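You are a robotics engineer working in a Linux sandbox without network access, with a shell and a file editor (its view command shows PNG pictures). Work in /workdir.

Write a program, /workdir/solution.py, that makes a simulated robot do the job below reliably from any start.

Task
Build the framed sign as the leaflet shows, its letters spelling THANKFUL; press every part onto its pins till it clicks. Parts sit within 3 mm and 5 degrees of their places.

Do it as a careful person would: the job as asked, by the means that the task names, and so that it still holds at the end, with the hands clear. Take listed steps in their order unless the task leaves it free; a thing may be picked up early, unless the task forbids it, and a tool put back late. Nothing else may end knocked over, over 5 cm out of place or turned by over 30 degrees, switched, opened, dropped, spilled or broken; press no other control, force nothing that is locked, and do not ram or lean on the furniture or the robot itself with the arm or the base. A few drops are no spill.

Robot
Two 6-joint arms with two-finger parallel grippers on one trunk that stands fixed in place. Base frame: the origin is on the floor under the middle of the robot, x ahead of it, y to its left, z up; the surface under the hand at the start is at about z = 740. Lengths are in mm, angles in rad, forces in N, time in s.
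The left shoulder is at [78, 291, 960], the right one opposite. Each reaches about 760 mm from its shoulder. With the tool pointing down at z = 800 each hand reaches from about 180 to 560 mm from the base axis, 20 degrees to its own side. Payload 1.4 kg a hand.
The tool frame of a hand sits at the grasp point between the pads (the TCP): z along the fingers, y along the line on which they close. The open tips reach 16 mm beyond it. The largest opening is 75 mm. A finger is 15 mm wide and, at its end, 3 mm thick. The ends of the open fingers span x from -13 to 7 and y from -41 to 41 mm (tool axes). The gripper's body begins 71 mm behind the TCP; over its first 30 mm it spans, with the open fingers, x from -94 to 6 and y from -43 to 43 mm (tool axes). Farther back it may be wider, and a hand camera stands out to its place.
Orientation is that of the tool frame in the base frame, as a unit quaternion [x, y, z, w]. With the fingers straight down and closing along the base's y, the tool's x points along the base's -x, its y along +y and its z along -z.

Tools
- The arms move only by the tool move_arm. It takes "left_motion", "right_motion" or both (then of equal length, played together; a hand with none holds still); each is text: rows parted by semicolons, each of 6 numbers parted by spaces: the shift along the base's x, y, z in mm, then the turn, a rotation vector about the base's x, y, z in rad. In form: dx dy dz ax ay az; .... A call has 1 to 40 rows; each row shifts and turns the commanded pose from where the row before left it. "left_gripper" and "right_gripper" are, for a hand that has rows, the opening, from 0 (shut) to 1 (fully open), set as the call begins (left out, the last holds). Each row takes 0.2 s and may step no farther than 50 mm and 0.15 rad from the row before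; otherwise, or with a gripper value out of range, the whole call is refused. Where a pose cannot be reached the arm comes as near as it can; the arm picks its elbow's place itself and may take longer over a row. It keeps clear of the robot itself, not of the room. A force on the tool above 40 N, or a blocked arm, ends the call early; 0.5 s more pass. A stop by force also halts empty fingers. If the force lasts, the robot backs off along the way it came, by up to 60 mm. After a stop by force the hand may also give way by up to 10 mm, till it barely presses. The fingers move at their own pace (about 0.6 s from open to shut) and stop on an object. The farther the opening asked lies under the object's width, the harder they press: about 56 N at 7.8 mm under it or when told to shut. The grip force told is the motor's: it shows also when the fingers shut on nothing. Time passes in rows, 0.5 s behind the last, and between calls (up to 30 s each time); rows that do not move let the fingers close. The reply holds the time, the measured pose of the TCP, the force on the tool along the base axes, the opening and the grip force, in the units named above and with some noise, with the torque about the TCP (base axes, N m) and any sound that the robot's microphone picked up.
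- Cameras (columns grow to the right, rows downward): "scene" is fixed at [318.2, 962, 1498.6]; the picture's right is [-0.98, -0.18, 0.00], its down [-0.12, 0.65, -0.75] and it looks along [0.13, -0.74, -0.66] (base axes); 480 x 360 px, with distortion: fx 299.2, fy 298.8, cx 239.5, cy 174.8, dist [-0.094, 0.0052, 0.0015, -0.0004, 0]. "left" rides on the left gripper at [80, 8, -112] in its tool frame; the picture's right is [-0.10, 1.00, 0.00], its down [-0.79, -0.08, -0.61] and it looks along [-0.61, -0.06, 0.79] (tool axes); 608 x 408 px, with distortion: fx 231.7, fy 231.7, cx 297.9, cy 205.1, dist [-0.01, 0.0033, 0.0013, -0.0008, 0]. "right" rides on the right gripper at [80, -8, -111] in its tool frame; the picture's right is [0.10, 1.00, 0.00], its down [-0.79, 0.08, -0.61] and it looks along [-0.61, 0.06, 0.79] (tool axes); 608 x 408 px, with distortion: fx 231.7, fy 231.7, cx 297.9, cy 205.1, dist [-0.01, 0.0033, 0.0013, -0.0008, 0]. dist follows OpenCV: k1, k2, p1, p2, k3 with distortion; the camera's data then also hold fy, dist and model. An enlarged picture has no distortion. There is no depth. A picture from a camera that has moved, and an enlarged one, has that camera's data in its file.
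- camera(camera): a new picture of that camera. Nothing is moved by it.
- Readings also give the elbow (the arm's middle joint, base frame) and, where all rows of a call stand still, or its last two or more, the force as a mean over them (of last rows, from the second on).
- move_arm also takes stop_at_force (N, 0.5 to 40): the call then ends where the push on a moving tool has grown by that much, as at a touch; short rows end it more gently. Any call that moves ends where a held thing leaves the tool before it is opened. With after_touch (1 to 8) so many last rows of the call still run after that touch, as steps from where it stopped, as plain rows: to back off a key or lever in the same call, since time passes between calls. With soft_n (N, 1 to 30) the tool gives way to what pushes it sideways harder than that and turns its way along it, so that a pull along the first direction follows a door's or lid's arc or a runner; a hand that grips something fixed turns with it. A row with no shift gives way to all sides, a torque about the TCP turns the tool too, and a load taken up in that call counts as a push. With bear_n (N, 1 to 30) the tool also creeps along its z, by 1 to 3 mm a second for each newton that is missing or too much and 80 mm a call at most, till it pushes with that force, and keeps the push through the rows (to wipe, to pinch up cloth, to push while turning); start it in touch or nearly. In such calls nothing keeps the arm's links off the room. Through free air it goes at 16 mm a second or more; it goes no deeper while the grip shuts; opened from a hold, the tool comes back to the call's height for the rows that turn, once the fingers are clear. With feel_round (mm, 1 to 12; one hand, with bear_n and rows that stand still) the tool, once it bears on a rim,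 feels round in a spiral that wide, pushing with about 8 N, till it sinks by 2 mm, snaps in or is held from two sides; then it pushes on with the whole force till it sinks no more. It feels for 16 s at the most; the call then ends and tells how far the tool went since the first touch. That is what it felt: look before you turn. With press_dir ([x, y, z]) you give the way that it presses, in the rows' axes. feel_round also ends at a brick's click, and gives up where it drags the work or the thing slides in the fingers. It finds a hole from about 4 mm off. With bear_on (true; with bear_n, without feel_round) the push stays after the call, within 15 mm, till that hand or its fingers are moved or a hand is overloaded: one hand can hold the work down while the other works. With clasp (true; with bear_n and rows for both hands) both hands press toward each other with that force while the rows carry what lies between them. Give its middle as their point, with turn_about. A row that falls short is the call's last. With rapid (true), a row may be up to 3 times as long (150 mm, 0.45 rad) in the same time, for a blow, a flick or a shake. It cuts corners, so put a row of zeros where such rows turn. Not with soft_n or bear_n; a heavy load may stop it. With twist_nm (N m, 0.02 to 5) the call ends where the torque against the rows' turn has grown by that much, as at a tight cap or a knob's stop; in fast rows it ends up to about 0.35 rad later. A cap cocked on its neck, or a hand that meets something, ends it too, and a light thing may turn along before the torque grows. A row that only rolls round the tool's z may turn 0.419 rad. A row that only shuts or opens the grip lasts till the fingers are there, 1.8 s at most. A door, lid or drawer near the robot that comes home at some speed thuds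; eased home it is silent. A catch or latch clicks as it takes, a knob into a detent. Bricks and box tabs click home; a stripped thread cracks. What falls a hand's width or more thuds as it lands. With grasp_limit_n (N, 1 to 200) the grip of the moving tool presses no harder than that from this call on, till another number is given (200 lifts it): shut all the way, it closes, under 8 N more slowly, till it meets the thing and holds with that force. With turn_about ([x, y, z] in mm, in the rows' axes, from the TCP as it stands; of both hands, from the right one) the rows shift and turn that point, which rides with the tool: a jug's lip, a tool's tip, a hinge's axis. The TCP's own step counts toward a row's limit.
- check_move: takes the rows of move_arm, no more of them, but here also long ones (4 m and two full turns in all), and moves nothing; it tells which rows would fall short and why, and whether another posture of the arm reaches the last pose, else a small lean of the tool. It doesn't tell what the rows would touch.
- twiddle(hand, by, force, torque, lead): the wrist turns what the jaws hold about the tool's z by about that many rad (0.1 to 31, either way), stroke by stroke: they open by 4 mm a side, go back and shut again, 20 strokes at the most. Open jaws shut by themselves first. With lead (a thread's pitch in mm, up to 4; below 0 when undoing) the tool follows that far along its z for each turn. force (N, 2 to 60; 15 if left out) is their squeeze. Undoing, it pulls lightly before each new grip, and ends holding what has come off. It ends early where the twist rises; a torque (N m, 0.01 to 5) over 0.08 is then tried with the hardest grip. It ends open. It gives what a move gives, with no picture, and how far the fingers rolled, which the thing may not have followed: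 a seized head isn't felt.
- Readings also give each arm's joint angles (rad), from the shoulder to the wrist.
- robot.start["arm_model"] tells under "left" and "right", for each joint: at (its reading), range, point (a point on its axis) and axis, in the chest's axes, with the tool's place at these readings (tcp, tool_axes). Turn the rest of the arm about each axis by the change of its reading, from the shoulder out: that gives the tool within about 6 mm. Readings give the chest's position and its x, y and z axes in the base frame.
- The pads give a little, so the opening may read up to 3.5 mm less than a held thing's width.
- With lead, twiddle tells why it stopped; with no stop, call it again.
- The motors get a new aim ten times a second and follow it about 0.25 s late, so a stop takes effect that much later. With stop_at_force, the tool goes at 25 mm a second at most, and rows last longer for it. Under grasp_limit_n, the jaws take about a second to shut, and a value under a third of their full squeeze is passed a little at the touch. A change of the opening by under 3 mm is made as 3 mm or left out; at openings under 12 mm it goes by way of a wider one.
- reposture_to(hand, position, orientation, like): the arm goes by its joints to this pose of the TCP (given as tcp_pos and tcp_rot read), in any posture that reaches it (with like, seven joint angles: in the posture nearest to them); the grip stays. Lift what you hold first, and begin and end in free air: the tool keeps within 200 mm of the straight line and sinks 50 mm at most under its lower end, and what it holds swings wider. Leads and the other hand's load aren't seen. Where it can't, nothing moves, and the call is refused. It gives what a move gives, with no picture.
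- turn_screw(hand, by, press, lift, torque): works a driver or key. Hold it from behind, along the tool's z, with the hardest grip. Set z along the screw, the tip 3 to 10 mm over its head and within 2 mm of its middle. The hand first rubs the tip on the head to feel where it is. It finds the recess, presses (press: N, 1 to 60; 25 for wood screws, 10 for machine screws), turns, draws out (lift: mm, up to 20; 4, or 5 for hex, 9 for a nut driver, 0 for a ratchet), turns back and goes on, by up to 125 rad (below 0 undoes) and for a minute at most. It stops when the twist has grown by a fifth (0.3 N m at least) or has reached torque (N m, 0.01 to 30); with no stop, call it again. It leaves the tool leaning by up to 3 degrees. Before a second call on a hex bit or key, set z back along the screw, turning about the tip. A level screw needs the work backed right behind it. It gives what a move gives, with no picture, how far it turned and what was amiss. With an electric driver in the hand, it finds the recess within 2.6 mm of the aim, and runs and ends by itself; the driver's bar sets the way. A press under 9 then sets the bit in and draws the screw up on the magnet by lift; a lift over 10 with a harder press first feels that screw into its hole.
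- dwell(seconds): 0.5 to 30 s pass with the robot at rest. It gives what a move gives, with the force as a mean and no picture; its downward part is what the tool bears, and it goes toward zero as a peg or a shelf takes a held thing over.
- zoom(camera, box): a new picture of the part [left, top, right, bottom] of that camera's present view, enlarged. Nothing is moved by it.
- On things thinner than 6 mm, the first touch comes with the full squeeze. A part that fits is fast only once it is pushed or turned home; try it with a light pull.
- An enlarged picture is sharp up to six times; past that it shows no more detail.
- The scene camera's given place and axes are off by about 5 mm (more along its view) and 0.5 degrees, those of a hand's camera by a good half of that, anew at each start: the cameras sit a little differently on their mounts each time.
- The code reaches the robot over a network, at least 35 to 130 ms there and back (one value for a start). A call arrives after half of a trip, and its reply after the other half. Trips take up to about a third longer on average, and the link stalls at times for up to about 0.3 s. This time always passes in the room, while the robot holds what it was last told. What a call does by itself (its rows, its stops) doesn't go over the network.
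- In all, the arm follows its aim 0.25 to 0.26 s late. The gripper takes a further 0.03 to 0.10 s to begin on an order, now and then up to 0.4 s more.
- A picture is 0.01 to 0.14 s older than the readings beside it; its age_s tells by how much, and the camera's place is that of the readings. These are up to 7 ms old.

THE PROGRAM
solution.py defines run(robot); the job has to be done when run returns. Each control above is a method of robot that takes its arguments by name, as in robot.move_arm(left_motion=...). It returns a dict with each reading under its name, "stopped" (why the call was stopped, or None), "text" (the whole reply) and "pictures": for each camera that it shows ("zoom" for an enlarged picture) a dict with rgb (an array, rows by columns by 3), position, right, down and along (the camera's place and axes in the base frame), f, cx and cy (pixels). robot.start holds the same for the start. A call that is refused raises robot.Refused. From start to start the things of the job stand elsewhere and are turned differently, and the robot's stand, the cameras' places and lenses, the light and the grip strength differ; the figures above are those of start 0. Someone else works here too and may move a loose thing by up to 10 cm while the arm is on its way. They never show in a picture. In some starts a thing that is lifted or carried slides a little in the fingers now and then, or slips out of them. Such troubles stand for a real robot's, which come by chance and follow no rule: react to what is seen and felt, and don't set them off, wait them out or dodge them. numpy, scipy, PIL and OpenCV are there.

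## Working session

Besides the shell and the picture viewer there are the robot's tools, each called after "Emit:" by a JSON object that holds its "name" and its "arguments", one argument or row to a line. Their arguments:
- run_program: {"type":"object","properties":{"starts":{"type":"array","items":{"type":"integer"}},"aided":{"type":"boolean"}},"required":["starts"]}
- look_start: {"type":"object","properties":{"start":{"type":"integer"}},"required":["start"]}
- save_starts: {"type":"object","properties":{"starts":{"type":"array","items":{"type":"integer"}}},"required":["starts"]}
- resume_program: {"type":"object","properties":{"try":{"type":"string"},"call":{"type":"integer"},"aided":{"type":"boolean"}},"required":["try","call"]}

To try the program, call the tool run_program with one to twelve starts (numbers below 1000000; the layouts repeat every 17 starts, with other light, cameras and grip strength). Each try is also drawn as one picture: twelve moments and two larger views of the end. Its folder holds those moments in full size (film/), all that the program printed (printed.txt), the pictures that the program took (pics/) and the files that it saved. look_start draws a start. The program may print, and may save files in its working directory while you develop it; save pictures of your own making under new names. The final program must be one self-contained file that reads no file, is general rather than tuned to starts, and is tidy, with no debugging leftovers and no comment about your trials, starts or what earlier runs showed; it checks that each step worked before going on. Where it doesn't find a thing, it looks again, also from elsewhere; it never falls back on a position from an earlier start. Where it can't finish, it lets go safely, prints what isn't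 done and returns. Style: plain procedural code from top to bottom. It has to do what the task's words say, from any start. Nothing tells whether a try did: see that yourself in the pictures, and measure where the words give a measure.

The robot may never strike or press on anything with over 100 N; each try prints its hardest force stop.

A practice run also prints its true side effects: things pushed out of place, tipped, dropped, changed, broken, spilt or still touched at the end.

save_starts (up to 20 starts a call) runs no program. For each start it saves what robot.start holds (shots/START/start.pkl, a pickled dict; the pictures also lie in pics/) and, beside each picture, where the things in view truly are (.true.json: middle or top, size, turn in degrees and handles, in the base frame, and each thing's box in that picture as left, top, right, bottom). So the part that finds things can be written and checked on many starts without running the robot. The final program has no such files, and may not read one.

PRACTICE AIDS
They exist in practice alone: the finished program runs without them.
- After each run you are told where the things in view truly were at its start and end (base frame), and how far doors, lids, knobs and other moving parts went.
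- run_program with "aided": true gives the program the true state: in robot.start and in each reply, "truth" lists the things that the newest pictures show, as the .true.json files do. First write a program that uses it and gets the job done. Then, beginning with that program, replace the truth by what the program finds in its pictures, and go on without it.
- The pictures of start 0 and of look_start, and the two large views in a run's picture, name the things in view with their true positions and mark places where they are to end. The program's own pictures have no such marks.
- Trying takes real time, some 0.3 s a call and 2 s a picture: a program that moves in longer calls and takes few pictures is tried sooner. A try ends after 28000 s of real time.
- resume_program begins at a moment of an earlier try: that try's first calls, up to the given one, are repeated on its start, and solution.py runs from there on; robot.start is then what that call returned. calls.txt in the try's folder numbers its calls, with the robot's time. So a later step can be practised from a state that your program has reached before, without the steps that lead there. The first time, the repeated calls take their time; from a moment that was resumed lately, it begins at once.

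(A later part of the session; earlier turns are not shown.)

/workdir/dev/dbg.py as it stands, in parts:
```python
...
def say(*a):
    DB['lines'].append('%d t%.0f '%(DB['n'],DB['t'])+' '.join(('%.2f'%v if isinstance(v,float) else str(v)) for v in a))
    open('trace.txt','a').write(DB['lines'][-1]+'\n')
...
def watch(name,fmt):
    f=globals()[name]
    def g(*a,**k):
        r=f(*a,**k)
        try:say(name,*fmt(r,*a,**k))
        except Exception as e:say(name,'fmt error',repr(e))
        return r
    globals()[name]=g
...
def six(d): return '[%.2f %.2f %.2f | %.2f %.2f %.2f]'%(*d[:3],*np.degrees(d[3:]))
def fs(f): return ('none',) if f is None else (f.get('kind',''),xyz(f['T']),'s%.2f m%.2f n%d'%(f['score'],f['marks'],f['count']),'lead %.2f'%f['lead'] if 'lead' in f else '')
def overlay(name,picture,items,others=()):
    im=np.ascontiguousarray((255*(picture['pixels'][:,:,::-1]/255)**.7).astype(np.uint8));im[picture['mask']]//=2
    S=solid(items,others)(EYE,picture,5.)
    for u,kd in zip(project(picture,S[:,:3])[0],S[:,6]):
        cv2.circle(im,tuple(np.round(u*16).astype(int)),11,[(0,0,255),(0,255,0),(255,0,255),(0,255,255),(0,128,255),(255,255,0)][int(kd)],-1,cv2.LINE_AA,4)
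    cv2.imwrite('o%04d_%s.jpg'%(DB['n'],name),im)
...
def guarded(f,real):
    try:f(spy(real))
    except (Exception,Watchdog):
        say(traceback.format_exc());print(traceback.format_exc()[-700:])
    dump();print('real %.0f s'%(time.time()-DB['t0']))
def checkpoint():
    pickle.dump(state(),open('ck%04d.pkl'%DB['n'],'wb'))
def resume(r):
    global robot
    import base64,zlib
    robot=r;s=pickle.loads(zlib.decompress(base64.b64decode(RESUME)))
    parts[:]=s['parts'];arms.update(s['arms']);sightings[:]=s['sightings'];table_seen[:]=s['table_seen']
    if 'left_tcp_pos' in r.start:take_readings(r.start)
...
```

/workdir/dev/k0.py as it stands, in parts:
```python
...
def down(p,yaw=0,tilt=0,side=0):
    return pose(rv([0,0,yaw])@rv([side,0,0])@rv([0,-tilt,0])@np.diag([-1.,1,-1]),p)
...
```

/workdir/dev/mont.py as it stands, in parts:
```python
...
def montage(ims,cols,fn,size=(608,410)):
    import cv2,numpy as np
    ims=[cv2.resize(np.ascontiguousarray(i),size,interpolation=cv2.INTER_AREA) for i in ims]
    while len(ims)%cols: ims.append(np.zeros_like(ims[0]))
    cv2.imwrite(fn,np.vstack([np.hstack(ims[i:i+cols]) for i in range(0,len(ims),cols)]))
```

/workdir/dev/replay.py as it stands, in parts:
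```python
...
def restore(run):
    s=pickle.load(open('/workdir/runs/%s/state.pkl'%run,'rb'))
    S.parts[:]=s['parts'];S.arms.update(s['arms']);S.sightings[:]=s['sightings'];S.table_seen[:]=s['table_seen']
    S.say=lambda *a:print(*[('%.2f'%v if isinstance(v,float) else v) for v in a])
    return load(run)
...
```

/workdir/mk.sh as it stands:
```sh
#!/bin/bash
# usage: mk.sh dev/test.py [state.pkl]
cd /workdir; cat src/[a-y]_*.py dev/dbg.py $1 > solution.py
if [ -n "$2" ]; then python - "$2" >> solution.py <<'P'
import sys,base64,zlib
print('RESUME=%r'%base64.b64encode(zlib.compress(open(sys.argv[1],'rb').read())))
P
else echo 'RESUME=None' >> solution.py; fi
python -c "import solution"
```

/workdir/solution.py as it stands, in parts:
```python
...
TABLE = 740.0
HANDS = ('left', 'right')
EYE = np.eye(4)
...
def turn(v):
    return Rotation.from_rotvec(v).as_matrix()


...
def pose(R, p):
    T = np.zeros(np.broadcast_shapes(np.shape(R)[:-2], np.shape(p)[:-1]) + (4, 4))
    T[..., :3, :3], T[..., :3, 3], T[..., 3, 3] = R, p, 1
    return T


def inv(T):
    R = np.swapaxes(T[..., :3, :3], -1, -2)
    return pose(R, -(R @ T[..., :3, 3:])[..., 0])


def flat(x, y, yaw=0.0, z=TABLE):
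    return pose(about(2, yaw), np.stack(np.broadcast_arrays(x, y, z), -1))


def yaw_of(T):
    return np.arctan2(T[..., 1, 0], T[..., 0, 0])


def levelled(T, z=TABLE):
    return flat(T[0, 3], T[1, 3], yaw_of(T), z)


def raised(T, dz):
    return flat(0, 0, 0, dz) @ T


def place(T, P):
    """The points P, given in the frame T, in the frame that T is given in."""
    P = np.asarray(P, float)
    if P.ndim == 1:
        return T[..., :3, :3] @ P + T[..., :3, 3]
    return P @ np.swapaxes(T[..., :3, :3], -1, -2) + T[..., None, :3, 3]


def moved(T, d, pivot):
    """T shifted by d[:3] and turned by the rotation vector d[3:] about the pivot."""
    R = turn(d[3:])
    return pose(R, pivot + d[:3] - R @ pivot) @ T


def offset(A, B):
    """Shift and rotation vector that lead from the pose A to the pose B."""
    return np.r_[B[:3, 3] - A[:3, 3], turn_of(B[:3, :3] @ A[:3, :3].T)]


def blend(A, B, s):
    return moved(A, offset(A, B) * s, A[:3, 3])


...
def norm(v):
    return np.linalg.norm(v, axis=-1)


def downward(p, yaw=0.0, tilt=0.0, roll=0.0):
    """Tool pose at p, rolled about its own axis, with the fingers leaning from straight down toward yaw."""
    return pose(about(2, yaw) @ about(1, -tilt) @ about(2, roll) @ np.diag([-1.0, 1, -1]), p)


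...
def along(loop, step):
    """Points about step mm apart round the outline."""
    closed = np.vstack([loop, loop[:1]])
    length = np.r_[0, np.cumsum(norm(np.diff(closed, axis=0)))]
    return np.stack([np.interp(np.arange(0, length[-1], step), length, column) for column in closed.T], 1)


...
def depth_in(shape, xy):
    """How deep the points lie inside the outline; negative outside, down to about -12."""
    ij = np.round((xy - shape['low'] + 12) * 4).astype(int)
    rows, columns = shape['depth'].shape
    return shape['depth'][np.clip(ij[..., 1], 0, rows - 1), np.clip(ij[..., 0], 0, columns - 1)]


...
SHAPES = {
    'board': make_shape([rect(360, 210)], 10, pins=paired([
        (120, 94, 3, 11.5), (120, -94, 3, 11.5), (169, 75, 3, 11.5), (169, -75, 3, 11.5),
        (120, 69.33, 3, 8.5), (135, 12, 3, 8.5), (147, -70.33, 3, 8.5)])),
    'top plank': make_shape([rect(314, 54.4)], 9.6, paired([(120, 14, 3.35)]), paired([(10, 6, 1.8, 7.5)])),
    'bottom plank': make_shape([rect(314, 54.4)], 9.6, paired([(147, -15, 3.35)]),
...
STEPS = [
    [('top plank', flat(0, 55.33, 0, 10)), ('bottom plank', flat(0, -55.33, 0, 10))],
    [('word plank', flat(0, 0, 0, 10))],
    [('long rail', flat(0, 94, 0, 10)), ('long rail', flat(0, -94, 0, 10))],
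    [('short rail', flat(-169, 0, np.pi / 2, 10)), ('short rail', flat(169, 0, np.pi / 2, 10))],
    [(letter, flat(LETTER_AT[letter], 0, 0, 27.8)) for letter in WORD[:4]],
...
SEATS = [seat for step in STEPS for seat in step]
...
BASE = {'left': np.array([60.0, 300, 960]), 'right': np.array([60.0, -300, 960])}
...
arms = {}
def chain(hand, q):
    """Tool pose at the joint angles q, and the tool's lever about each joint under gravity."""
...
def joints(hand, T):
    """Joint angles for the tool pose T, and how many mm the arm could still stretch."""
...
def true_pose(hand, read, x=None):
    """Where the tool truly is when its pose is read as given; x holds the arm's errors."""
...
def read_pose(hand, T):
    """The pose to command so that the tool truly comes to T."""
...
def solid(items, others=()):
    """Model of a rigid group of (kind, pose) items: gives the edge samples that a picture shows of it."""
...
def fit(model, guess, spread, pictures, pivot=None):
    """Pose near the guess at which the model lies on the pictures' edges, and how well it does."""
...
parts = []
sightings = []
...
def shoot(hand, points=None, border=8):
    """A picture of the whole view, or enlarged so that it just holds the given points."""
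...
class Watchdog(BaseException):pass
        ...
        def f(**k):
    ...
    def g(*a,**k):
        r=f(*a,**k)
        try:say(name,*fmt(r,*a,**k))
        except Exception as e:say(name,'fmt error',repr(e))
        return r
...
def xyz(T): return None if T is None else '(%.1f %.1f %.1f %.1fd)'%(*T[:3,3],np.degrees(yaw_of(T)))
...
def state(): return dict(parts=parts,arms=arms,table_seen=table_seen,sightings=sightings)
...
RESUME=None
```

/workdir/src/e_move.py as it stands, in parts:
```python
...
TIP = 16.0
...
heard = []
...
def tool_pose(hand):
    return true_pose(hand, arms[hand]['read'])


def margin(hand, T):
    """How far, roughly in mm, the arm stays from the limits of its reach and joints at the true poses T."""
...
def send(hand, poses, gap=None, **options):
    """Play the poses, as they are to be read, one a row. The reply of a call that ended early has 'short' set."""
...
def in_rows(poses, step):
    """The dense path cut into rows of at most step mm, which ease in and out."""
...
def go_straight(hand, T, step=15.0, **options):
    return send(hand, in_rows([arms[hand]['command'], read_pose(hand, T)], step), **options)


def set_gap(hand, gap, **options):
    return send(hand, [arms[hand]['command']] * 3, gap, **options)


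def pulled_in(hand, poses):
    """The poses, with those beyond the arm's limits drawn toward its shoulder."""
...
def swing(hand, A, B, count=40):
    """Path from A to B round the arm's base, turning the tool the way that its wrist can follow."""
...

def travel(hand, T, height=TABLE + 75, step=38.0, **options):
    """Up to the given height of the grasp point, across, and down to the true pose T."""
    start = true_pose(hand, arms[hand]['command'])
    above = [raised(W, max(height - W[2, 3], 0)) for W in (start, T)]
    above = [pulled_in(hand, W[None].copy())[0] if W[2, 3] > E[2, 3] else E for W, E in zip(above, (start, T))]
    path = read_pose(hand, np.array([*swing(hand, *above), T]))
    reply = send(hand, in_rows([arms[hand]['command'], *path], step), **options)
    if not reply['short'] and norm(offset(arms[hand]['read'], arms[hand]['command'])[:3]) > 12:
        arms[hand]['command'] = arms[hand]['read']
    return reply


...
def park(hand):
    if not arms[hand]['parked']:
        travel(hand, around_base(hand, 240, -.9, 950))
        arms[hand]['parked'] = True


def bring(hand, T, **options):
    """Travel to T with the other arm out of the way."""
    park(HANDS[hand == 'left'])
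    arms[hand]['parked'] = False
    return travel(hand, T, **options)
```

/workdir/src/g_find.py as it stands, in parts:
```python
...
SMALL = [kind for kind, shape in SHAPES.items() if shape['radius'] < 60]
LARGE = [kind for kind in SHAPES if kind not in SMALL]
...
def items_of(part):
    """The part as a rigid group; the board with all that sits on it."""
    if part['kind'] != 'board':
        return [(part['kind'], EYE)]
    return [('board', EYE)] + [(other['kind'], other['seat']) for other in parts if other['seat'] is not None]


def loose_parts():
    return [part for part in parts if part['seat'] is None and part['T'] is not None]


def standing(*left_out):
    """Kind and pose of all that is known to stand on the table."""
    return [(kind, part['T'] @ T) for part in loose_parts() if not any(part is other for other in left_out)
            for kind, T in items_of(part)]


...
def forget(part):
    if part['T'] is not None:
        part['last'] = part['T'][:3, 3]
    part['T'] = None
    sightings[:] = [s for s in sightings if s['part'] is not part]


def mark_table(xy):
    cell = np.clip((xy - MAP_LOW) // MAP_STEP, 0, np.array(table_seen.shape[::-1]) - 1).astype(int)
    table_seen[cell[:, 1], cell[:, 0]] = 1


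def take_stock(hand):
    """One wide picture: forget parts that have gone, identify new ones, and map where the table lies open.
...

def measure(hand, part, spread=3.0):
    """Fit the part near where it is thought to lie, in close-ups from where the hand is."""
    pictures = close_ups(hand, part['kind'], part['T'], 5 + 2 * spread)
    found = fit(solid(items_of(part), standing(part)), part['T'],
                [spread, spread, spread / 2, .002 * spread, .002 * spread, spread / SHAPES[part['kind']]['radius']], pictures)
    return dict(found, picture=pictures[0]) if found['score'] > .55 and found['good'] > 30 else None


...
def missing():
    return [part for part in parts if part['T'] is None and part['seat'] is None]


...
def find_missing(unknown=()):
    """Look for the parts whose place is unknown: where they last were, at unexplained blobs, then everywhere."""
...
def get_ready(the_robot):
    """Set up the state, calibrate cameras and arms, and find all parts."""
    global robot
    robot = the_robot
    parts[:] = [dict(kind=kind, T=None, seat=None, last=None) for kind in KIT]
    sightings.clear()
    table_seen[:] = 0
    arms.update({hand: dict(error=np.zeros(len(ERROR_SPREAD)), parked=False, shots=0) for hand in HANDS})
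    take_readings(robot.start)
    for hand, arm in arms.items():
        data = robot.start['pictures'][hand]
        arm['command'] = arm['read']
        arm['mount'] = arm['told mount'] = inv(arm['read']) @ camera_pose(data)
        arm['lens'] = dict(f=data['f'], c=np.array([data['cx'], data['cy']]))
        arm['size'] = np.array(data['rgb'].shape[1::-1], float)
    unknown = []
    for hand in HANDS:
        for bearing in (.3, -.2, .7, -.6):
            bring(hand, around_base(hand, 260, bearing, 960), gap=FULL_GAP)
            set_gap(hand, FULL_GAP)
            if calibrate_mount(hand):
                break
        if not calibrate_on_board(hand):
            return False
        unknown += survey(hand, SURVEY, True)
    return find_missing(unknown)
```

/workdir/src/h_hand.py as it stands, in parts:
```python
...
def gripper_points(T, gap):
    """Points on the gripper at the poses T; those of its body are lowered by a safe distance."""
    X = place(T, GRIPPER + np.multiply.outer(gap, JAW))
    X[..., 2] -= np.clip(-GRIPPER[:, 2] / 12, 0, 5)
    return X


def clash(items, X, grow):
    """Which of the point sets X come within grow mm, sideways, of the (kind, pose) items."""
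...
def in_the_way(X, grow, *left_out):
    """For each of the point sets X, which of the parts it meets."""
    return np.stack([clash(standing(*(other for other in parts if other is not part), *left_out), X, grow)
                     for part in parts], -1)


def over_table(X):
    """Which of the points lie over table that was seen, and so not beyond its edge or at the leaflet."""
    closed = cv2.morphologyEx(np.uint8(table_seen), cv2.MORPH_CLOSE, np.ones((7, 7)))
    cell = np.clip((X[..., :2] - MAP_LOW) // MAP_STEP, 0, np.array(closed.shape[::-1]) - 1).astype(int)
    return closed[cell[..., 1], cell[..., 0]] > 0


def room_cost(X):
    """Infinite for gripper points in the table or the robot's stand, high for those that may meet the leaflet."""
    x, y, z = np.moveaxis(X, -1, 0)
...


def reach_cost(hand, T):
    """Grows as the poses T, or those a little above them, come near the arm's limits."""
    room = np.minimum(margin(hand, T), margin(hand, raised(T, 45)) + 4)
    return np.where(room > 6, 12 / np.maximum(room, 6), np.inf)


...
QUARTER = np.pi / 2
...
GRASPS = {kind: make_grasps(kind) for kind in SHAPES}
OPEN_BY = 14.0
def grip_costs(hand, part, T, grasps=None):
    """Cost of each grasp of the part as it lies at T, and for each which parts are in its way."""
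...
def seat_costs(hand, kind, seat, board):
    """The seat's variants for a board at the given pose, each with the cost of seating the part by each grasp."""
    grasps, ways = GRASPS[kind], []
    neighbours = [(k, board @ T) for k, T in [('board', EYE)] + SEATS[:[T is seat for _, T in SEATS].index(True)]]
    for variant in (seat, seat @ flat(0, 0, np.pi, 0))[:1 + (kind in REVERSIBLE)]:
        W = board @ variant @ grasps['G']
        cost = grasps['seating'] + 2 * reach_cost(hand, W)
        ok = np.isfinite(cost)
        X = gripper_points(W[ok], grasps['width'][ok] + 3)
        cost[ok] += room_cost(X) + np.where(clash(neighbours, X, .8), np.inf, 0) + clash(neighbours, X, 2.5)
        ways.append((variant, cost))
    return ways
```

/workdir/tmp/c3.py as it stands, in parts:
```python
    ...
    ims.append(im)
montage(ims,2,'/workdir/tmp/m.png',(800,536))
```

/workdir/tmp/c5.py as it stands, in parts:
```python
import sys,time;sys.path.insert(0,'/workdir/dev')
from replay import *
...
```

```bash
cd /workdir; python - <<'E'
def sub(f,a,b):
    s=open(f).read();assert a in s,(f,a);open(f,'w').write(s.replace(a,b,1))
sub('src/h_hand.py',"return np.where(room > 6, 12 / np.maximum(room, 6), np.inf)","return np.where(room > 1.5, 12 / np.maximum(room, 1.5) + 8 * (room < 6), np.inf)")
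sub('src/h_hand.py',"""    neighbours = [(k, board @ T) for k, T in [('board', EYE)] + SEATS[:[T is seat for _, T in SEATS].index(True)]]
""","""    last = next(i for i, step in enumerate(STEPS) if any(T is seat for _, T in step))
    neighbours = [('board', board)] + [(k, board @ T) for step in STEPS[:last + 1] for k, T in step if T is not seat]
""")
sub('src/e_move.py','''def travel(hand, T, height=TABLE + 75, step=38.0, **options):
    """Up to the given height of the grasp point, across, and down to the true pose T."""
    start = true_pose(hand, arms[hand]['command'])
    above = [raised(W, max(height - W[2, 3], 0)) for W in (start, T)]
    above = [pulled_in(hand, W[None].copy())[0] if W[2, 3] > E[2, 3] else E for W, E in zip(above, (start, T))]
    path = read_pose(hand, np.array([*swing(hand, *above), T]))
    reply = send(hand, in_rows([arms[hand]['command'], *path], step), **options)
''','''def travel(hand, T, load=None, **options):
    """Up, across and down to the true pose T; the load's points keep clear of the parts, the stand and the leaflet."""
    start = true_pose(hand, arms[hand]['command'])
    points = np.array([(0, 0, TIP)]) if load is None else load
    above = [raised(W, max(TABLE + 58 - place(W, points)[:, 2].mean(), 0)) for W in (start, T)]
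    path = swing(hand, *(pulled_in(hand, W[None].copy())[0] if W[2, 3] > E[2, 3] else E for W, E in zip(above, (start, T))))
    if load is not None:
        X = place(path, load)
        path[:, 0, 3] += np.clip(np.where(np.abs(X[..., 1]) < 460, 180 - X[..., 0], 0).max(1), 0, None)
        path[:, 0, 3] -= np.clip(np.where(np.abs(X[..., 1]) < 330, X[..., 0] - 675, 0).max(1), 0, None)
    rows = in_rows([arms[hand]['command'], *read_pose(hand, np.array([*path, T]))], 38 if load is None else 28)
    reply = send(hand, rows, **options)
''')
sub('src/g_find.py',"""    return dict(found, picture=pictures[0]) if found['score'] > .55 and found['good'] > 30 else None
""","""    return found if convincing(found) else None
""")
sub('src/g_find.py',"""def measure(hand""","""def convincing(found):
    return found['score'] > .66 and found['good'] > 30 and (found['marks'] > .35 or found['marked'] < 12)


def measure(hand""")
sub('src/g_find.py',"dict(kind=kind, T=None, seat=None, last=None)","dict(kind=kind, T=None, seat=None, last=None, clicked=False, failures=0)")
sub('src/g_find.py',"    sightings.clear()\n","    sightings.clear()\n    heard.clear()\n")
E
git init -q 2>/dev/null; rm -f src/i_act.py
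cat > src/i_plan.py <<'E'


# ---------------------------------------------------------------- planning
# Costs are in rough units of effort and risk; clearing one part out of the way counts about 6.

BOARD_HOME = (333.0, -35.0)
DIRECT_LIMIT = 9.0
chance = np.random.default_rng(1)


def board_home():
    """Where both arms reach all seats: across the front of the robot, turned the nearer way."""
    return flat(*BOARD_HOME, np.copysign(QUARTER, yaw_of(parts[0]['T'])))


def board_at_home():
    d = offset(parts[0]['T'], board_home())
    return norm(d[:2]) < 15 and abs(d[5]) < .08


def open_seats(kind):
    taken = [part['seat'][:3, 3] for part in parts if part['seat'] is not None]
    return [T for k, T in SEATS if k == kind and not any(np.allclose(T[:3, 3], p) for p in taken)]


def seating_by_hand(kind, seat):
    """For each hand, the cost of seating the part by each grasp once the board is at home."""
    board = parts[0]['T'] if board_at_home() else board_home()
    return {hand: np.min([cost for _, cost in seat_costs(hand, kind, seat, board)], 0) for hand in HANDS}


def whim(part, shape):
    """Random costs that grow with each failure, so that the next try goes another way."""
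    return chance.random(shape) * min(part['failures'], 4) * 1.2


def distance_to_shoulder(T):
    return min(norm(T[:2, 3] - base[:2]) for base in BASE.values())


def clearing_costs(fixed):
    """What it takes to get each part out of the way; the board and the fixed ones must stay."""
    return np.array([0 if part['T'] is None else 1e3 if part is parts[0] or any(part is other for other in fixed)
                     else 6 + max(distance_to_shoulder(part['T']) - 500, 0) / 12 for part in parts])


def plan_direct(part, seat):
    """The cheapest way to take the part from where it lies straight to the seat."""
    best = dict(cost=np.inf)
    for hand in HANDS:
        pick, blocked = grip_costs(hand, part, part['T'])
        for variant, seating in seat_costs(hand, part['kind'], seat, parts[0]['T']):
            cost = np.where(blocked.any(1), np.inf, pick + seating)
            grasp = (cost + whim(part, len(cost))).argmin()
            if cost[grasp] < best['cost']:
                best = dict(cost=cost[grasp], part=part, hand=hand, grasp=grasp, seat=variant)
    return best


def plan_carry(part, keep_free):
    """How to carry the part to a free spot, if possible one from which it can go straight to its seat."""
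    kind, options = part['kind'], []
    shape, grasps, seating = SHAPES[kind], GRASPS[kind], seating_by_hand(kind, open_seats(kind)[0])
    spots = flat(*chance.uniform((200, -680, -np.pi), (580, 680, np.pi), (2500 if kind in SMALL else 6000, 3)).T)
    spots = spots[over_table(place(spots, shape['box'][:4] * 1.15)).all(1) & (place(spots, shape['box'])[..., 0].min(1) > 180)]
    spots = spots[~in_the_way(place(spots, shape['cloud']), 11, part).any(1)]
    room = np.stack([place(spots, shape['cloud'][::2] + (x, y, 0)) for x, y in ((18, 0), (-18, 0), (0, 18), (0, -18))], 1)
    spot_cost = in_the_way(room, 11, part).sum((1, 2)) * .7 + norm(spots[:, :2, 3] - part['T'][:2, 3]) / 250 \
        + np.array([max(distance_to_shoulder(T) - 360, 0) / 50 for T in spots])
    onward = np.full(len(spots), 12.0)
    for hand, cost in seating.items():
        useful = np.argsort(cost)[:16]
        onward = np.minimum(onward, (reach_cost(hand, spots[:, None] @ grasps['G'][useful]) + cost[useful]).min(1))
    for hand in HANDS:
        pick, blocked = grip_costs(hand, part, part['T'])
        pick = np.where(blocked.any(1), np.inf, pick + grasps['carry'] + whim(part, len(pick)))
        useful = np.argsort(pick)[:16]
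        cost = reach_cost(hand, spots[:, None] @ grasps['G'][useful]) + pick[useful]
        options += [(c.min() + spot_cost[i] + onward[i], hand, useful[c.argmin()], i) for i, c in enumerate(cost)
                    if np.isfinite(c.min())]
    best = dict(cost=np.inf)
    for cost, hand, grasp, i in sorted(options):
        if cost > best['cost']:
            break
        if clash([(kind, spots[i])], keep_free, 11):
            continue
        X = gripper_points(spots[i] @ grasps['G'][grasp], grasps['width'][grasp] + OPEN_BY)
        cost += room_cost(X) + 1e3 * in_the_way(X, 5, part).any()
        if cost < min(best['cost'], 100):
            cost += min(access_at(part, spots[i], seating, np.full(len(parts), 20))[0], 12) - onward[i]
        if cost < min(best['cost'], 100):
            best = dict(cost=cost, hand=hand, grasp=grasp, spot=spots[i])
    return best


def access_at(part, T, seating, clearing):
    """Cost of picking the part up if it lay at T, the parts in the way of that, and the room that the gripper needs."""
    grasps, best = GRASPS[part['kind']], (np.inf, np.zeros(len(parts), bool), np.empty((0, 3)))
    for hand in HANDS:
        if norm(T[:2, 3] - BASE[hand][:2]) < 700 + SHAPES[part['kind']]['radius']:
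            cost, blocked = grip_costs(hand, part, T)
            cost = cost + blocked @ clearing + np.minimum(seating[hand], grasps['carry'] + 4)
            i = cost.argmin()
            if cost[i] < best[0]:
                best = cost[i], blocked[i], gripper_points(T @ grasps['G'][i], grasps['width'][i] + OPEN_BY)
    return best


def fingertip_at(point, yaw, tilt, roll):
    """Tool poses that bring the lowest edge of the shut fingers' tips to the points."""
    T = downward(np.zeros(3), yaw, tilt, roll)
    corners = place(T, [(.8, y, TIP) for y in (-3, 3)])
    lowest = np.where(corners[..., :1, 2:] < corners[..., 1:, 2:], corners[..., :1, :], corners[..., 1:, :])[..., 0, :]
    return pose(T[..., :3, :3], point - lowest)


def hooks(part, pull):
    """Tool poses with the shut fingers behind an edge or a pin of the part, to draw it along, and their costs."""
    shape, small = SHAPES[part['kind']], part['kind'] in SMALL
    u = pull[:2] @ part['T'][:2, :2]
    rim = along(shape['loops'][0], 4 if small else 8)
    ahead = np.roll(rim, -1, 0) - np.roll(rim, 1, 0)
    rim = rim[(ahead[:, 0] * u[1] - ahead[:, 1] * u[0]) / norm(ahead) > (.65 if small else .88)]
    holds = [(x, y, 0, shape['h']) for x, y in rim]
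    holds += [(x - radius * u[0], y - radius * u[1], shape['h'], shape['h'] + height) for x, y, radius, height in shape['pins']]
    holds = np.array(holds).reshape(-1, 4)
    aside = np.abs((holds[:, :2] - shape['centre']) @ (-u[1], u[0])) / (7 if small else 11)
    i, tilt, roll, shallow = (g.ravel() for g in np.meshgrid(
        np.flatnonzero(aside < 2.5), [.05, .3, .55, .75, .9, 1.0, 1.06], [-QUARTER, QUARTER], [0, 1]))
    slope = np.tan(tilt + .17)
    depth = np.minimum(holds[i, 3] - holds[i, 2] - 2, np.where(shallow, 4, np.maximum(14 / slope, 6.5)))
    beyond = depth * slope + np.where(shallow, 1.5, 4)
    points = place(part['T'], np.c_[holds[i, :2] - np.outer(beyond, u), holds[i, 3] - depth])
    return fingertip_at(points, np.arctan2(-pull[1], -pull[0]), tilt, roll), 2 * tilt ** 2 + aside[i] ** 2 + 4 * shallow


def plan_access(part, seating, fixed):
    """How to get at the part: a stroke that rakes it into reach, if any, and the parts to clear away for that."""
    shape, clearing = SHAPES[part['kind']], clearing_costs(fixed)
    cost, blocked, room = access_at(part, part['T'], seating, clearing)
    best = dict(cost=cost, blocked=blocked, room=room, way=None)
    lengths = np.arange(1, 20) * 15.0
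    for angle in chance.uniform(0, 1) + np.radians(np.arange(0, 360, 12)):
        pull = np.array([np.cos(angle), np.sin(angle), 0])
        poses, base_cost = hooks(part, pull)
        for hand in HANDS:
            cost = 2 + base_cost + reach_cost(hand, poses) + whim(part, len(poses))
            W, cost = poses[cost < best['cost']], cost[cost < best['cost']]
            X = gripper_points(W, np.zeros(len(W)))
            in_landing = in_the_way(X, 3, part)
            cost += room_cost(X + (0, 0, 2)) + 1e3 * clash([(part['kind'], part['T'])], X, .5)
            if not (cost + in_landing @ clearing < best['cost']).any():
                continue
            i = (cost + in_landing @ clearing).argmin()
            shifts = pose(np.eye(3), np.outer(lengths, pull))
            bodies = place(shifts @ part['T'], shape['cloud'])
            swept = np.concatenate([bodies, place(shifts, X[i])], 1)
            met = np.logical_or.accumulate(in_the_way(swept, 6, part)) | in_landing[i]
            possible = np.logical_and.accumulate((margin(hand, shifts @ W[i]) > 2) & (bodies[..., 0].min(1) > 180)
                                                 & (room_cost(place(shifts, X[i] + (0, 0, 2))) < 40)
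                                                 & (over_table(bodies).mean(1) > .9))
            for k in np.flatnonzero(possible)[1:]:
                so_far = cost[i] + lengths[k] / 70 + met[k] @ clearing
                if so_far < best['cost']:
                    rest, blocked, room = access_at(part, shifts[k] @ part['T'], seating, clearing * ~met[k])
                    if so_far + rest < best['cost']:
                        best = dict(cost=so_far + rest, blocked=met[k] | blocked, room=np.vstack([*swept[:k + 1], X[i], room]),
                                    way=(lengths[k] + 8) * pull, hand=hand, hook=inv(part['T']) @ W[i])
    return best


def board_grasps():
    """Grasps to slide the board by: pairs of its dowels, and the large parts that are fast on it."""
    sets = [GRASPS['board']] + [dict(GRASPS[part['kind']], G=part['seat'] @ GRASPS[part['kind']]['G'])
                                for part in parts if part['clicked'] and part['kind'] in LARGE]
    grasps = {key: np.concatenate([one[key] for one in sets]) for key in sets[0]}
    free = ~clash(items_of(parts[0]), gripper_points(grasps['G'], grasps['width'] + OPEN_BY), 1.5)
    return {key: column[free] for key, column in grasps.items()}


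def plan_slide():
    """The board's way home, the parts that lie in it, and the grasp that takes it farthest along it."""
    board, home = parts[0], board_home()
    start, grasps = levelled(board['T']), board_grasps()
    count = int(norm(offset(start, home) * (1, 1, 1, 0, 0, 200)) / 15) + 2
    path = np.array([blend(start, home, s) for s in np.linspace(0, 1, count)])
    swept = place(path[1:], SHAPES['board']['cloud'])
    blocked = in_the_way(swept, 9, board).any(0)
    best = dict(cost=np.inf, blocked=blocked, room=np.vstack(swept))
    for hand in HANDS:
        costs = reach_cost(hand, path[:, None] @ grasps['G'])
        for i in np.flatnonzero(costs[:2].max(0) < 8):
            X = gripper_points(path @ grasps['G'][i], grasps['width'][i] + OPEN_BY)
            cost = costs[:, i] + room_cost(X) + 10 * (in_the_way(X, 3, board) & ~blocked).any(1)
            steps = np.logical_and.accumulate(cost < 8).sum()
            total = 8 * (count - steps) / count + 2 * (steps < count) + cost[:steps].max(initial=0) + grasps['carry'][i] \
                + whim(board, ())
            if steps > 1 and total < best['cost']:
                best.update(cost=total, hand=hand, G=grasps['G'][i], width=grasps['width'][i], path=path[:steps])
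    return best
E
cat > src/j_act.py <<'E'


# ---------------------------------------------------------------- handling

STIFFNESS = np.array([250, 300, 250, 13, 13, 8])
# How far above its seat a part first meets its pins or its neighbours.
ENTRY = {'top plank': 8.5, 'bottom plank': 8.5, 'word plank': 10.0, 'long rail': 11.5, 'short rail': 11.5}


def nudge(hand, d, step=10.0, **options):
    """Shift and turn the command by d."""
    command = arms[hand]['command']
    return send(hand, in_rows([command, moved(command, np.r_[d, 0, 0, 0][:6], command[:3, 3])], step), **options)


def approach(hand, T, step=10.0, **options):
    """Move the command by what the tool lacks to the true pose T, which makes up for the arm's lag."""
    return nudge(hand, offset(arms[hand]['read'], read_pose(hand, T)), step, **options)


def line_up(hand, T, tolerance, span=20.0):
    """Come down to T slowly, again and again, each time trimmed by the last miss; span weighs the turn."""
    trim = np.zeros(6)
    for _ in range(5):
        goal = read_pose(hand, moved(T, trim, T[:3, 3]))
        above = raised(goal, 5)
        if send(hand, in_rows([arms[hand]['command'], above], 10) + in_rows([above, goal], 2.6))['stopped']:
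            break
        miss = offset(tool_pose(hand), T)
        if norm(miss[:2]) + span * abs(miss[5]) < tolerance and abs(miss[2]) < 1.5:
            break
        trim += .75 * np.clip(miss, -6, 6)


def relax(hand):
    send(hand, in_rows([arms[hand]['command'], arms[hand]['read']], 10))


def push(hand, force):
    """Lead the joints so far beyond where they are that the tool pushes straight down."""
    read = arms[hand]['read']
    q = joints(hand, read)[0]
    nominal, lever = chain(hand, q)
    goal = chain(hand, q - force * lever * .3 / STIFFNESS)[0] @ inv(nominal) @ read
    return send(hand, in_rows([arms[hand]['command'], goal], 3))


def clicks():
    return sum('snap' in sound for sound in heard)


def let_go(hand, gap):
    set_gap(hand, gap)
    nudge(hand, (0, 0, 38))


def holding(hand, width):
    return width - 6 < arms[hand]['gap'] < width + 4


def locate(hand, part, spread):
    """Measure the part from where the hand is; if it is not there, forget its place."""
    found = None if part['T'] is None else measure(hand, part, spread)
    if found is None:
        forget(part)
        return False
    part['T'] = found['T']
    return True


def grab(hand, part, G, width):
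    """Shut the fingers on the part in the grasp G; false if it was not where it should be or was missed."""
    planned = part['T']
    bring(hand, raised(planned @ G, 45), gap=width + OPEN_BY)
    take_stock(hand)
    if not locate(hand, part, 5):
        return False
    if norm(offset(planned, part['T']) * (1, 1, 0, 0, 0, 60)) > 9:
        cost, blocked = grip_costs(hand, part, part['T'], dict(G=G[None], width=np.array([width])))
        if cost[0] > DIRECT_LIMIT or blocked.any():
            return False
    approach(hand, raised(part['T'] @ G, 21))
    if not locate(hand, part, 1.5):
        nudge(hand, (0, 0, 25))
        return False
    goal = part['T'] @ G
    approach(hand, raised(goal, 6), 8)
    for _ in range(3):
        approach(hand, goal, 4)
        miss = offset(tool_pose(hand), goal)
        if norm(miss[:2]) < 2 and -1.6 < miss[2] < .8:
            break
    if abs(miss[2]) < 3.5:
        set_gap(hand, 0)
    if holding(hand, width):
        return True
    let_go(hand, width + OPEN_BY)
    forget(part)
    return False


def pick_up(hand, part, grasp):
    """Lift the part. Gives the load: the part, its pose in the tool frame, its width, and where it came from."""
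    G, width = (GRASPS[part['kind']][key][grasp] for key in ('G', 'width'))
    if not grab(hand, part, G, width):
        return None
    load = dict(part=part, held=inv(G), width=width, origin=levelled(part['T']))
    forget(part)
    nudge(hand, (0, 0, 28))
    return load if still_held(hand, load) else None


def still_held(hand, load):
    """Whether the fingers still hold the load; if not, it is to be looked for below them."""
    if holding(hand, load['width']):
        return True
    load['part']['last'] = (tool_pose(hand) @ load['held'])[:3, 3]
    go_straight(hand, raised(tool_pose(hand), 25))
    return False


def carry_to(hand, load, T):
    """Bring the held part to the pose T."""
    bring(hand, T @ inv(load['held']), load=place(load['held'], SHAPES[load['part']['kind']]['cloud']))
    return still_held(hand, load)


def load_pictures(hand, load, target):
    """An enlarged picture of the held part with its target, and a wide one."""
    kind, tool = load['part']['kind'], tool_pose(hand)
    if kind in SMALL:
        points = np.vstack([place(target, SHAPES[kind]['box'] * 1.6), place(tool @ load['held'], SHAPES[kind]['box'])])
    else:
        points = place(tool, [(x, y, 20) for x in (-70, 85) for y in (-55, 55)])
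    return [shoot(hand, points), shoot(hand)]


def measure_load(hand, load, pictures):
    """Find how the part sits in the fingers, where it may have slid."""
    tool = tool_pose(hand)
    fits = []
    for shift, spin in ((1.5, .02), (4, .08), (10, .25)):
        fits.append(fit(solid([(load['part']['kind'], EYE)]), tool @ load['held'], [shift] * 3 + [spin] * 3, pictures, tool[:3, 3]))
        if fits[-1]['score'] > .85 and (fits[-1]['marks'] > .6 or fits[-1]['marked'] < 12):
            break
    found = max(fits, key=lambda f: f['score'] + .3 * f['marks'])
    if convincing(found):
        load['held'] = inv(tool) @ found['T']
    return convincing(found)


def measure_board(hand, load, seat, pictures, spreads):
    """Find the board in the pictures that show the held part over its seat."""
    board = parts[0]
    model = solid(items_of(board), standing(board) + [(load['part']['kind'], tool_pose(hand) @ load['held'])])
    for spread in spreads:
        found = fit(model, board['T'], [spread] * 3 + [.003 * spread] * 3, pictures, (board['T'] @ seat)[:3, 3])
        if convincing(found):
            board['T'] = found['T']
            return True
    return False


def put_down(hand, load, spot):
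    part = load['part']
    if not carry_to(hand, load, raised(spot, 35)):
        return False
    measure_load(hand, load, load_pictures(hand, load, spot))
    goal = spot @ inv(load['held'])
    approach(hand, raised(goal, 8))
    approach(hand, raised(goal, -2), 4)
    if not still_held(hand, load):
        return False
    part['T'] = levelled(tool_pose(hand) @ load['held'])
    relax(hand)
    let_go(hand, load['width'] + OPEN_BY)
    return True


def press_home(hand, height_of):
    """Push down harder and harder till the part clicks; give up early if it stands high on something."""
    before = clicks()
    for force in (4, 9, 13, 17, 21, 25):
        if push(hand, force)['stopped'] or clicks() > before or height_of() > 4.8:
            break
    return clicks() > before


def press_with_fingertips(hand, part):
    """Click a part home that lies on its pins."""
    shape, upright = SHAPES[part['kind']], tool_pose(hand)[:3, :3]
    holes = shape['holes'][:, :2]
    spots = [(38, 0), (-38, 0), (90, 0), (-90, 0)] if part['kind'] in LARGE else [holes.mean(0), *holes, holes.mean(0)]
    for x, y in spots:
        top = place(parts[0]['T'] @ part['seat'], (x, y, shape['h']))
        T = pose(upright, top - upright @ (4, 0, TIP))
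        if (part['kind'] in LARGE or depth_in(shape, np.array([x, y])) > 2) and margin(hand, raised(T, 25)) > 2:
            go_straight(hand, raised(T, 25), gap=0)
            set_gap(hand, 0)
            line_up(hand, raised(T, 5), 1.5)
            nudge(hand, (0, 0, -4), 3)
            clicked = press_home(hand, lambda: 0)
            go_straight(hand, raised(T, 30), 8)
            if clicked:
                return True
    return False


def insert(hand, load, seat):
    """Set the held part on its pins and press it home. False if it had to be put back or was lost."""
    board, part = parts[0], load['part']
    shape, entry = SHAPES[part['kind']], ENTRY.get(part['kind'], 7.5)
    outward = seat[:3, 3] * (1, 1, 0) / max(norm(seat[:2, 3]), 1) * part['kind'].endswith('rail')

    def over_seat(height, aside=np.zeros(3)):
        return board['T'] @ pose(np.eye(3), aside + (0, 0, height)) @ seat

    def height_now():
        T = inv(board['T'] @ seat) @ tool_pose(hand) @ load['held']
        return place(T, shape['box'][:4] * .7)[:, 2].max()

    def look(spreads):
        pictures = load_pictures(hand, load, over_seat(0))
        return measure_load(hand, load, pictures) and measure_board(hand, load, seat, pictures, spreads) \
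            and margin(hand, over_seat(entry) @ inv(load['held'])) > 0

    if not carry_to(hand, load, over_seat(50, 4 * outward)):
        return False
    seen = look((4, 9))
    for aside in np.array([(0, 0, 0), (0, 0, 0), (1.2, 0, 0), (-1.2, 0, 0), (0, .8, 0), (0, -.8, 0)]):
        if seen:
            approach(hand, over_seat(entry + 12, 3 * outward) @ inv(load['held']))
            seen = holding(hand, load['width']) and look((1, 3))
        if not seen:
            break
        line_up(hand, over_seat(entry + 2.5, aside + .3 * outward) @ inv(load['held']), .6, shape['radius'] * .5)
        nudge(hand, (0, 0, -entry - 2.5), 3)
        clicked = holding(hand, load['width']) and press_home(hand, height_now)
        if clicked or holding(hand, load['width']) and height_now() < 3.5:
            go_straight(hand, over_seat(0) @ inv(load['held']))
            before = clicks()
            let_go(hand, load['width'] + 6)
            part['seat'] = seat
            part['clicked'] = clicked or clicks() > before or press_with_fingertips(hand, part)
            return True
        go_straight(hand, over_seat(entry + 6) @ inv(load['held']), 6)
    if still_held(hand, load):
        nudge(hand, (0, 0, 25))
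        put_down(hand, load, load['origin'])
        if not seen:
            forget(board)
    return False


def rake(hand, part, hook, way):
    """Draw the part along the table with the shut fingers behind it."""
    planned = part['T']
    bring(hand, raised(planned @ hook, 35), gap=0)
    take_stock(hand)
    if not locate(hand, part, 5) or norm(offset(planned, part['T']) * (1, 1, 0, 0, 0, 60)) > 14:
        return False
    start = pulled_in(hand, (part['T'] @ hook)[None])[0]
    way = way * min(1, (90 if part['kind'] in SMALL else 150) / norm(way))
    for height in (12, 4, 0):
        approach(hand, raised(start, height), 8)
    approach(hand, pose(np.eye(3), way * (1 + 8 / norm(way)) - (0, 0, 2)) @ start)
    gone = offset(start, tool_pose(hand))[:3] * (1, 1, 0)
    go_straight(hand, pose(np.eye(3), (0, 0, 12) - 5 * way / norm(way)) @ tool_pose(hand))
    nudge(hand, (0, 0, 35))
    before = levelled(part['T'])
    part['T'] = pose(np.eye(3), gone * (1 - 5 / max(norm(gone), 5))) @ before
    return not locate(hand, part, 9) or norm(part['T'][:2, 3] - before[:2, 3]) > 12


def slide_board(hand, G, width, path):
    board = parts[0]
    if not grab(hand, board, G, width):
        return False
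    poses = raised(path @ G, tool_pose(hand)[2, 3] - (path[0] @ G)[2, 3])
    send(hand, in_rows([arms[hand]['command'], *read_pose(hand, poses[1:])], 12))
    if holding(hand, width):
        approach(hand, poses[-1], 6)
    relax(hand)
    board['T'] = levelled(tool_pose(hand) @ inv(G))
    let_go(hand, width + OPEN_BY)
    locate(hand, board, 6)
    return True
E
cat > src/k_run.py <<'E'


# ---------------------------------------------------------------- the job

def first_in_the_way(plan, fixed):
    return parts[np.where(plan['blocked'], clearing_costs(fixed), np.inf).argmin()]


def make_way(part, keep_free, fixed):
    """One step toward a better place for the part: clear a neighbour away, rake it nearer, or carry it elsewhere."""
    seating = seating_by_hand(part['kind'], open_seats(part['kind'])[0])
    if fixed:
        seating = {hand: np.full(len(cost), np.inf) for hand, cost in seating.items()}
    plan, done = plan_access(part, seating, fixed), False
    if plan['cost'] < 500 and plan['blocked'].any():
        done = len(fixed) < 5 and make_way(first_in_the_way(plan, fixed), np.vstack([keep_free, plan['room']]), fixed + [part])
    elif plan['cost'] < 500 and plan['way'] is not None:
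        done = rake(plan['hand'], part, plan['hook'], plan['way'])
    elif plan['cost'] < 500:
        plan = plan_carry(part, keep_free)
        load = pick_up(plan['hand'], part, plan['grasp']) if plan['cost'] < np.inf else None
        done = load is not None and put_down(plan['hand'], load, plan['spot'])
    part['failures'] += not done
    return done


def board_room():
    """Points over the board's home and a margin round it, where nothing is to be set down."""
    return place(board_home(), SHAPES['board']['cloud'] * (1.1, 1.2, 1))


def move_board():
    """One step toward having the board at home."""
    plan = plan_slide()
    if plan['blocked'].any():
        done = make_way(first_in_the_way(plan, []), np.vstack([board_room(), plan['room']]), [parts[0]])
    else:
        done = plan['cost'] < np.inf and slide_board(plan['hand'], plan['G'], plan['width'], plan['path'])
    parts[0]['failures'] += not done


def work_on(step):
    """Fit the parts of one of the leaflet's steps; false if that did not succeed."""
    for _ in range(25 + 12 * len(step)):
        seats = [(kind, seat) for kind, seat in step if any(seat is T for T in open_seats(kind))]
        if not seats:
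            return True
        for part in loose_parts():
            if abs(part['T'][2, 3] - TABLE) < 6:
                part['T'] = levelled(part['T'])
        find_missing()
        choices = [(part, seat) for kind, seat in seats for part in loose_parts() if part['kind'] == kind]
        if parts[0]['T'] is None or not choices:
            return False
        if not board_at_home() and parts[0]['failures'] < 8:
            move_board()
            continue
        plan = min((plan_direct(*choice) for choice in choices), key=lambda p: p['cost'])
        if plan['cost'] < DIRECT_LIMIT:
            load = pick_up(plan['hand'], plan['part'], plan['grasp'])
            plan['part']['failures'] += load is None or not insert(plan['hand'], load, plan['seat'])
        else:
            part = min(choices, key=lambda c: distance_to_shoulder(c[0]['T']) + 40 * c[0]['failures'])[0]
            make_way(part, board_room(), [])
    return False


def build(the_robot):
    if get_ready(the_robot):
        for step in STEPS:
            if not work_on(step):
                break
    for hand in HANDS:
        park(hand)
    undone = [part['kind'] for part in parts[1:] if not part['clicked']]
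    print('Not done: ' + ', '.join(undone) if undone else 'The sign is built.')
E
cat > dev/mock.py <<'E'
"""Planner alone, with actions that always work."""
import sys,time;sys.path.insert(0,'/workdir/dev')
from replay import *
import solution as S
np.set_printoptions(precision=1,suppress=True)
def draw(name):
    im=cv2.resize(np.uint8(S.table_seen)*40+20,None,fx=5,fy=5,interpolation=cv2.INTER_NEAREST);im=cv2.cvtColor(im,cv2.COLOR_GRAY2BGR)
    for k,T in S.standing():
        P=S.place(T,np.c_[S.SHAPES[k]['loops'][0],0*S.SHAPES[k]['loops'][0][:,0]])[:,:2]-S.MAP_LOW
        cv2.polylines(im,[P.astype(np.int32)],True,(0,255,255),2)
    im=im[100:1700,:800].transpose(1,0,2)[::-1,::-1].copy();cv2.putText(im,name,(10,50),0,1.6,(255,255,255),3);return im
def go(run,verbose=False,jitter=0):
    restore(run);log=[];ims=[draw(run)]
    for p in S.parts:
        p.update(clicked=False,failures=0);S.mark_table(S.place(p['T'],S.SHAPES[p['kind']]['cloud'])[:,:2])
    def note(s):
        log.append(s)
        if verbose:print('  ',s);ims.append(draw(s))
    def pick_up(hand,part,g):
        T=part['T'];part['T']=None;return dict(part=part,origin=T,g=g)
    def put_down(hand,load,spot):
        load['part']['T']=spot;note('c:'+load['part']['kind']+(' %s %s>%s'%(hand,S.xyz(load['origin']),S.xyz(spot)) if verbose else ''));return True
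    def insert(hand,load,seat):
        load['part'].update(seat=seat,clicked=True);note(load['part']['kind'].upper()+(' '+hand if verbose else ''));return True
    def rake(hand,part,hook,way):
        way=way*min(1,(90 if part['kind'] in S.SMALL else 150)/S.norm(way))
        part['T']=S.pose(np.eye(3),way)@part['T']@S.flat(0,0,S.chance.normal()*(.3 if part['kind'] in S.SMALL else .05),0)
        note('r:%s %d t%.1f'%(part['kind'],S.norm(way),np.arccos(-hook[2,2]))+(' %s %s'%(hand,way) if verbose else ''));return True
    def slide(hand,G,w,path):
        S.parts[0]['T']=path[-1];note('slide'+(' %s %s w%d'%(hand,S.xyz(path[-1]),w) if verbose else ''));return True
    S.pick_up,S.put_down,S.insert,S.rake,S.slide_board=pick_up,put_down,insert,rake,slide
    S.find_missing=lambda *a:True
    t=time.time();ok=all(S.work_on(step) for step in S.STEPS)
    print(run,ok,'%.0fs'%(time.time()-t),'carries',sum(l[:2]=='c:' for l in log),'rakes',sum(l[:2]=='r:' for l in log),'fail',[(p['kind'],p['failures']) for p in S.parts if p['failures']])
    if not verbose:print('    ',', '.join(log))
    return ims+[draw('end')]
if __name__=='__main__':
    import glob
    from mont import montage
    v=len(sys.argv)==2;ims=[]
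    for s in sys.argv[1:]:
        run=[r for r in sorted(glob.glob('/workdir/runs/*_start%s/state.pkl'%s)) if r.split('/')[-2][:3] in('012','019','020')][-1].split('/')[-2]
        r=go(run,v);ims+=r if v else [r[0],r[-1]]
    montage(ims[:24],4,'/workdir/tmp/m.png',(440,220))
E
./mk.sh dev/t2.py; timeout 550 python dev/mock.py 5
```

```text
   c:F right (319.2 -114.4 740.0 106.7d)>(301.1 -264.9 740.0 131.5d)
   c:left sprig left (302.5 61.4 740.0 173.9d)>(381.7 230.9 740.0 68.1d)
   slide left (333.0 -35.0 740.0 -90.0d) w41
   TOP PLANK left
   r:bottom plank 83 t0.6 left [-81.9 -13.3   0. ]
   BOTTOM PLANK left
   r:word plank 143 t0.8 right [-142.7    9.3    0. ]
   WORD PLANK right
   LONG RAIL left
   LONG RAIL left
   SHORT RAIL right
   c:short rail right (681.7 -258.7 740.0 170.9d)>(298.2 -488.4 740.0 -155.0d)
   SHORT RAIL right
   N right
   A right
   H right
   c:T right (718.4 -396.1 740.0 -28.0d)>(402.0 -389.5 740.0 66.2d)
   T right
   U right
   F right
   L right
   c:K right (406.3 -261.3 740.0 -11.5d)>(403.1 -269.1 740.0 -86.4d)
   K right
   LEFT SPRIG left
   RIGHT SPRIG right
   r:heart 38 t0.6 right [-34.2  16.6   0. ]
   HEART right
019_start5 True 26s carries 5 rakes 3 fail []
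```

```bash
cd /workdir; export OMP_NUM_THREADS=1 OPENBLAS_NUM_THREADS=1; (timeout 550 python dev/mock.py 0 1 2 3 4 6 7 > tmp/o1.txt 2>&1; cp tmp/m.png tmp/m1.png) & (timeout 550 python dev/mock.py 8 10 11 12 13 15 16 > tmp/o2.txt 2>&1); wait; cat tmp/o1.txt tmp/o2.txt | cut -c1-900
```

```text
Traceback (most recent call last):
  File "/workdir/dev/mock.py", line 43, in <module>
    r=go(run,v);ims+=r if v else [r[0],r[-1]]
  File "/workdir/dev/mock.py", line 15, in go
    p.update(clicked=False,failures=0);S.mark_table(S.place(p['T'],S.SHAPES[p['kind']]['cloud'])[:,:2])
                                                    ~~~~~~~^^^^^^^^^^^^^^^^^^^^^^^^^^^^^^^^^^^^^
  File "/workdir/solution.py", line 62, in place
    return P @ np.swapaxes(T[..., :3, :3], -1, -2) + T[..., None, :3, 3]
                           ~^^^^^^^^^^^^^
TypeError: 'NoneType' object is not subscriptable
Traceback (most recent call last):
  File "/workdir/dev/mock.py", line 43, in <module>
    r=go(run,v);ims+=r if v else [r[0],r[-1]]
  File "/workdir/dev/mock.py", line 15, in go
    p.update(clicked=False,failures=0);S.mark_table(S.place(p['T'],S.SHAPES[p['kind']]['cloud'])[:,:2])
                                                    ~~~~~~~^^^^^^^^^^^^^^^^^^^^^^^^^^^^^^^^^^^^^
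  File "/workdir/solution.py", line 62, in place
    return P @ np.swapaxes(T[..., :3, :3], -1, -2) + T[..., None, :3, 3]
                           ~^^^^^^^^^^^^^
TypeError: 'NoneType' object is not subscriptable
```

```bash
cd /workdir; cat > dev/full.py <<'E'
def nm(p): return p['kind']
def wrapb(name,before):
    f=globals()[name]
    def g(*a,**k):
        before(*a,**k);return f(*a,**k)
    globals()[name]=g
def er(f): return (f['error']*(1,1,1,57,57,57)) if f and 'error' in f else ''
FITS=[]
_fit=fit
def fit(*a,**k):
    r=_fit(*a,**k);FITS.append((r,a[1],a[3]));del FITS[:-5];return r
def lastfit(name,items,save=False):
    r,guess,pics=FITS[-1]
    if save:overlay(name,pics[0],[(k,r['T']@T) for k,T in items])
    return (*fs(r),'mk',r['marked'],six(offset(guess,r['T'])),er(r))
watch('calibrate_mount',lambda r,h:(h,r,six(offset(arms[h]['told mount'],arms[h]['mount']))))
watch('best_fit',lambda r,*a:fs(r))
watch('take_stock',lambda r,h:(h,[nm(p) for p in missing()],[b.round().astype(int).tolist() for b in r[1]]))
watch('measure',lambda r,h,p,s:(nm(p),r is not None,*lastfit('measure',items_of(p),r is None)))
watch('measure_load',lambda r,h,l,pics:(r,*lastfit('load',[(nm(l['part']),EYE)],not r),'gap %.1f'%arms[h]['gap']))
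watch('measure_board',lambda r,h,l,seat,pics,sp:(r,*lastfit('board',items_of(parts[0]),not r),'rel',six(offset(EYE,inv(parts[0]['T']@seat)@tool_pose(h)@l['held']))))
watch('grab',lambda r,h,p,G,w:(nm(p),r,'gap %.1f of %.1f'%(arms[h]['gap'],w),six(offset(p['T']@G,tool_pose(h))) if p['T'] is not None else ''))
CUR={}
def rel(h):
    l=CUR.get('load');return six(offset(EYE,inv(parts[0]['T']@CUR['seat'])@tool_pose(h)@l['held'])) if l else ''
watch('push',lambda r,h,F:(F,rel(h),arms[h]['force']))
watch('line_up',lambda r,h,T,*a:(six(offset(T,tool_pose(h))),))
watch('press_with_fingertips',lambda r,h,p:(r,))
watch('still_held',lambda r,h,l:(r,'gap %.1f'%arms[h]['gap'])) if 0 else 0
wrapb('insert',lambda h,l,s:CUR.update(load=l,seat=s))
SUM=[]
def summ(s):SUM.append(s);return s
watch('insert',lambda r,h,l,s:(summ(nm(l['part']).upper()+('' if r and l['part']['clicked'] else '?' if r else '!')),))
watch('put_down',lambda r,h,l,s:(summ('c:'+nm(l['part'])+'!'*(not r)),xyz(s),xyz(l['part']['T'])))
watch('pick_up',lambda r,h,p,g:(summ('nopick:'+nm(p)) if r is None else 'ok',))
watch('rake',lambda r,h,p,hook,way:(summ('r:'+nm(p)+'!'*(not r)),xyz(p['T'])))
watch('slide_board',lambda r,h,G,w,path:(summ('slide'+'!'*(not r)),xyz(path[-1]),xyz(parts[0]['T'])))
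wrapb('rake',lambda h,p,hook,way:say('== RAKE',h,nm(p),xyz(p['T']),'tilt %.2f'%np.arccos(-hook[2,2]),xyz(hook),way))
wrapb('pick_up',lambda h,p,g:say('== PICK',h,nm(p),xyz(p['T']),xyz(GRASPS[nm(p)]['G'][g]),'tilt %.2f'%np.arccos(-GRASPS[nm(p)]['G'][g][2,2])))
wrapb('slide_board',lambda h,G,w,path:say('== SLIDE',h,xyz(G),'w%.0f'%w,xyz(path[0]),xyz(path[-1])))
wrapb('board_at_home',lambda:None)
_fm=find_missing
def find_missing(*a):
    r=_fm(*a);checkpoint();return r
def main(r):
    if RESUME is None:build(r)
    else:
        resume(r)
        for p in parts:p.setdefault('clicked',False);p.setdefault('failures',0)
        globals()['get_ready']=lambda r:True
        build(r)
def run(r):
    guarded(main,r);print(' '.join(SUM).replace(' plank','').replace(' rail','R').replace(' sprig','S'))
E
(cat dev/full.py; echo "LIMITS[:]=[250,800]") > tmp/t.py; ./mk.sh tmp/t.py
```

```text
(no output)
```

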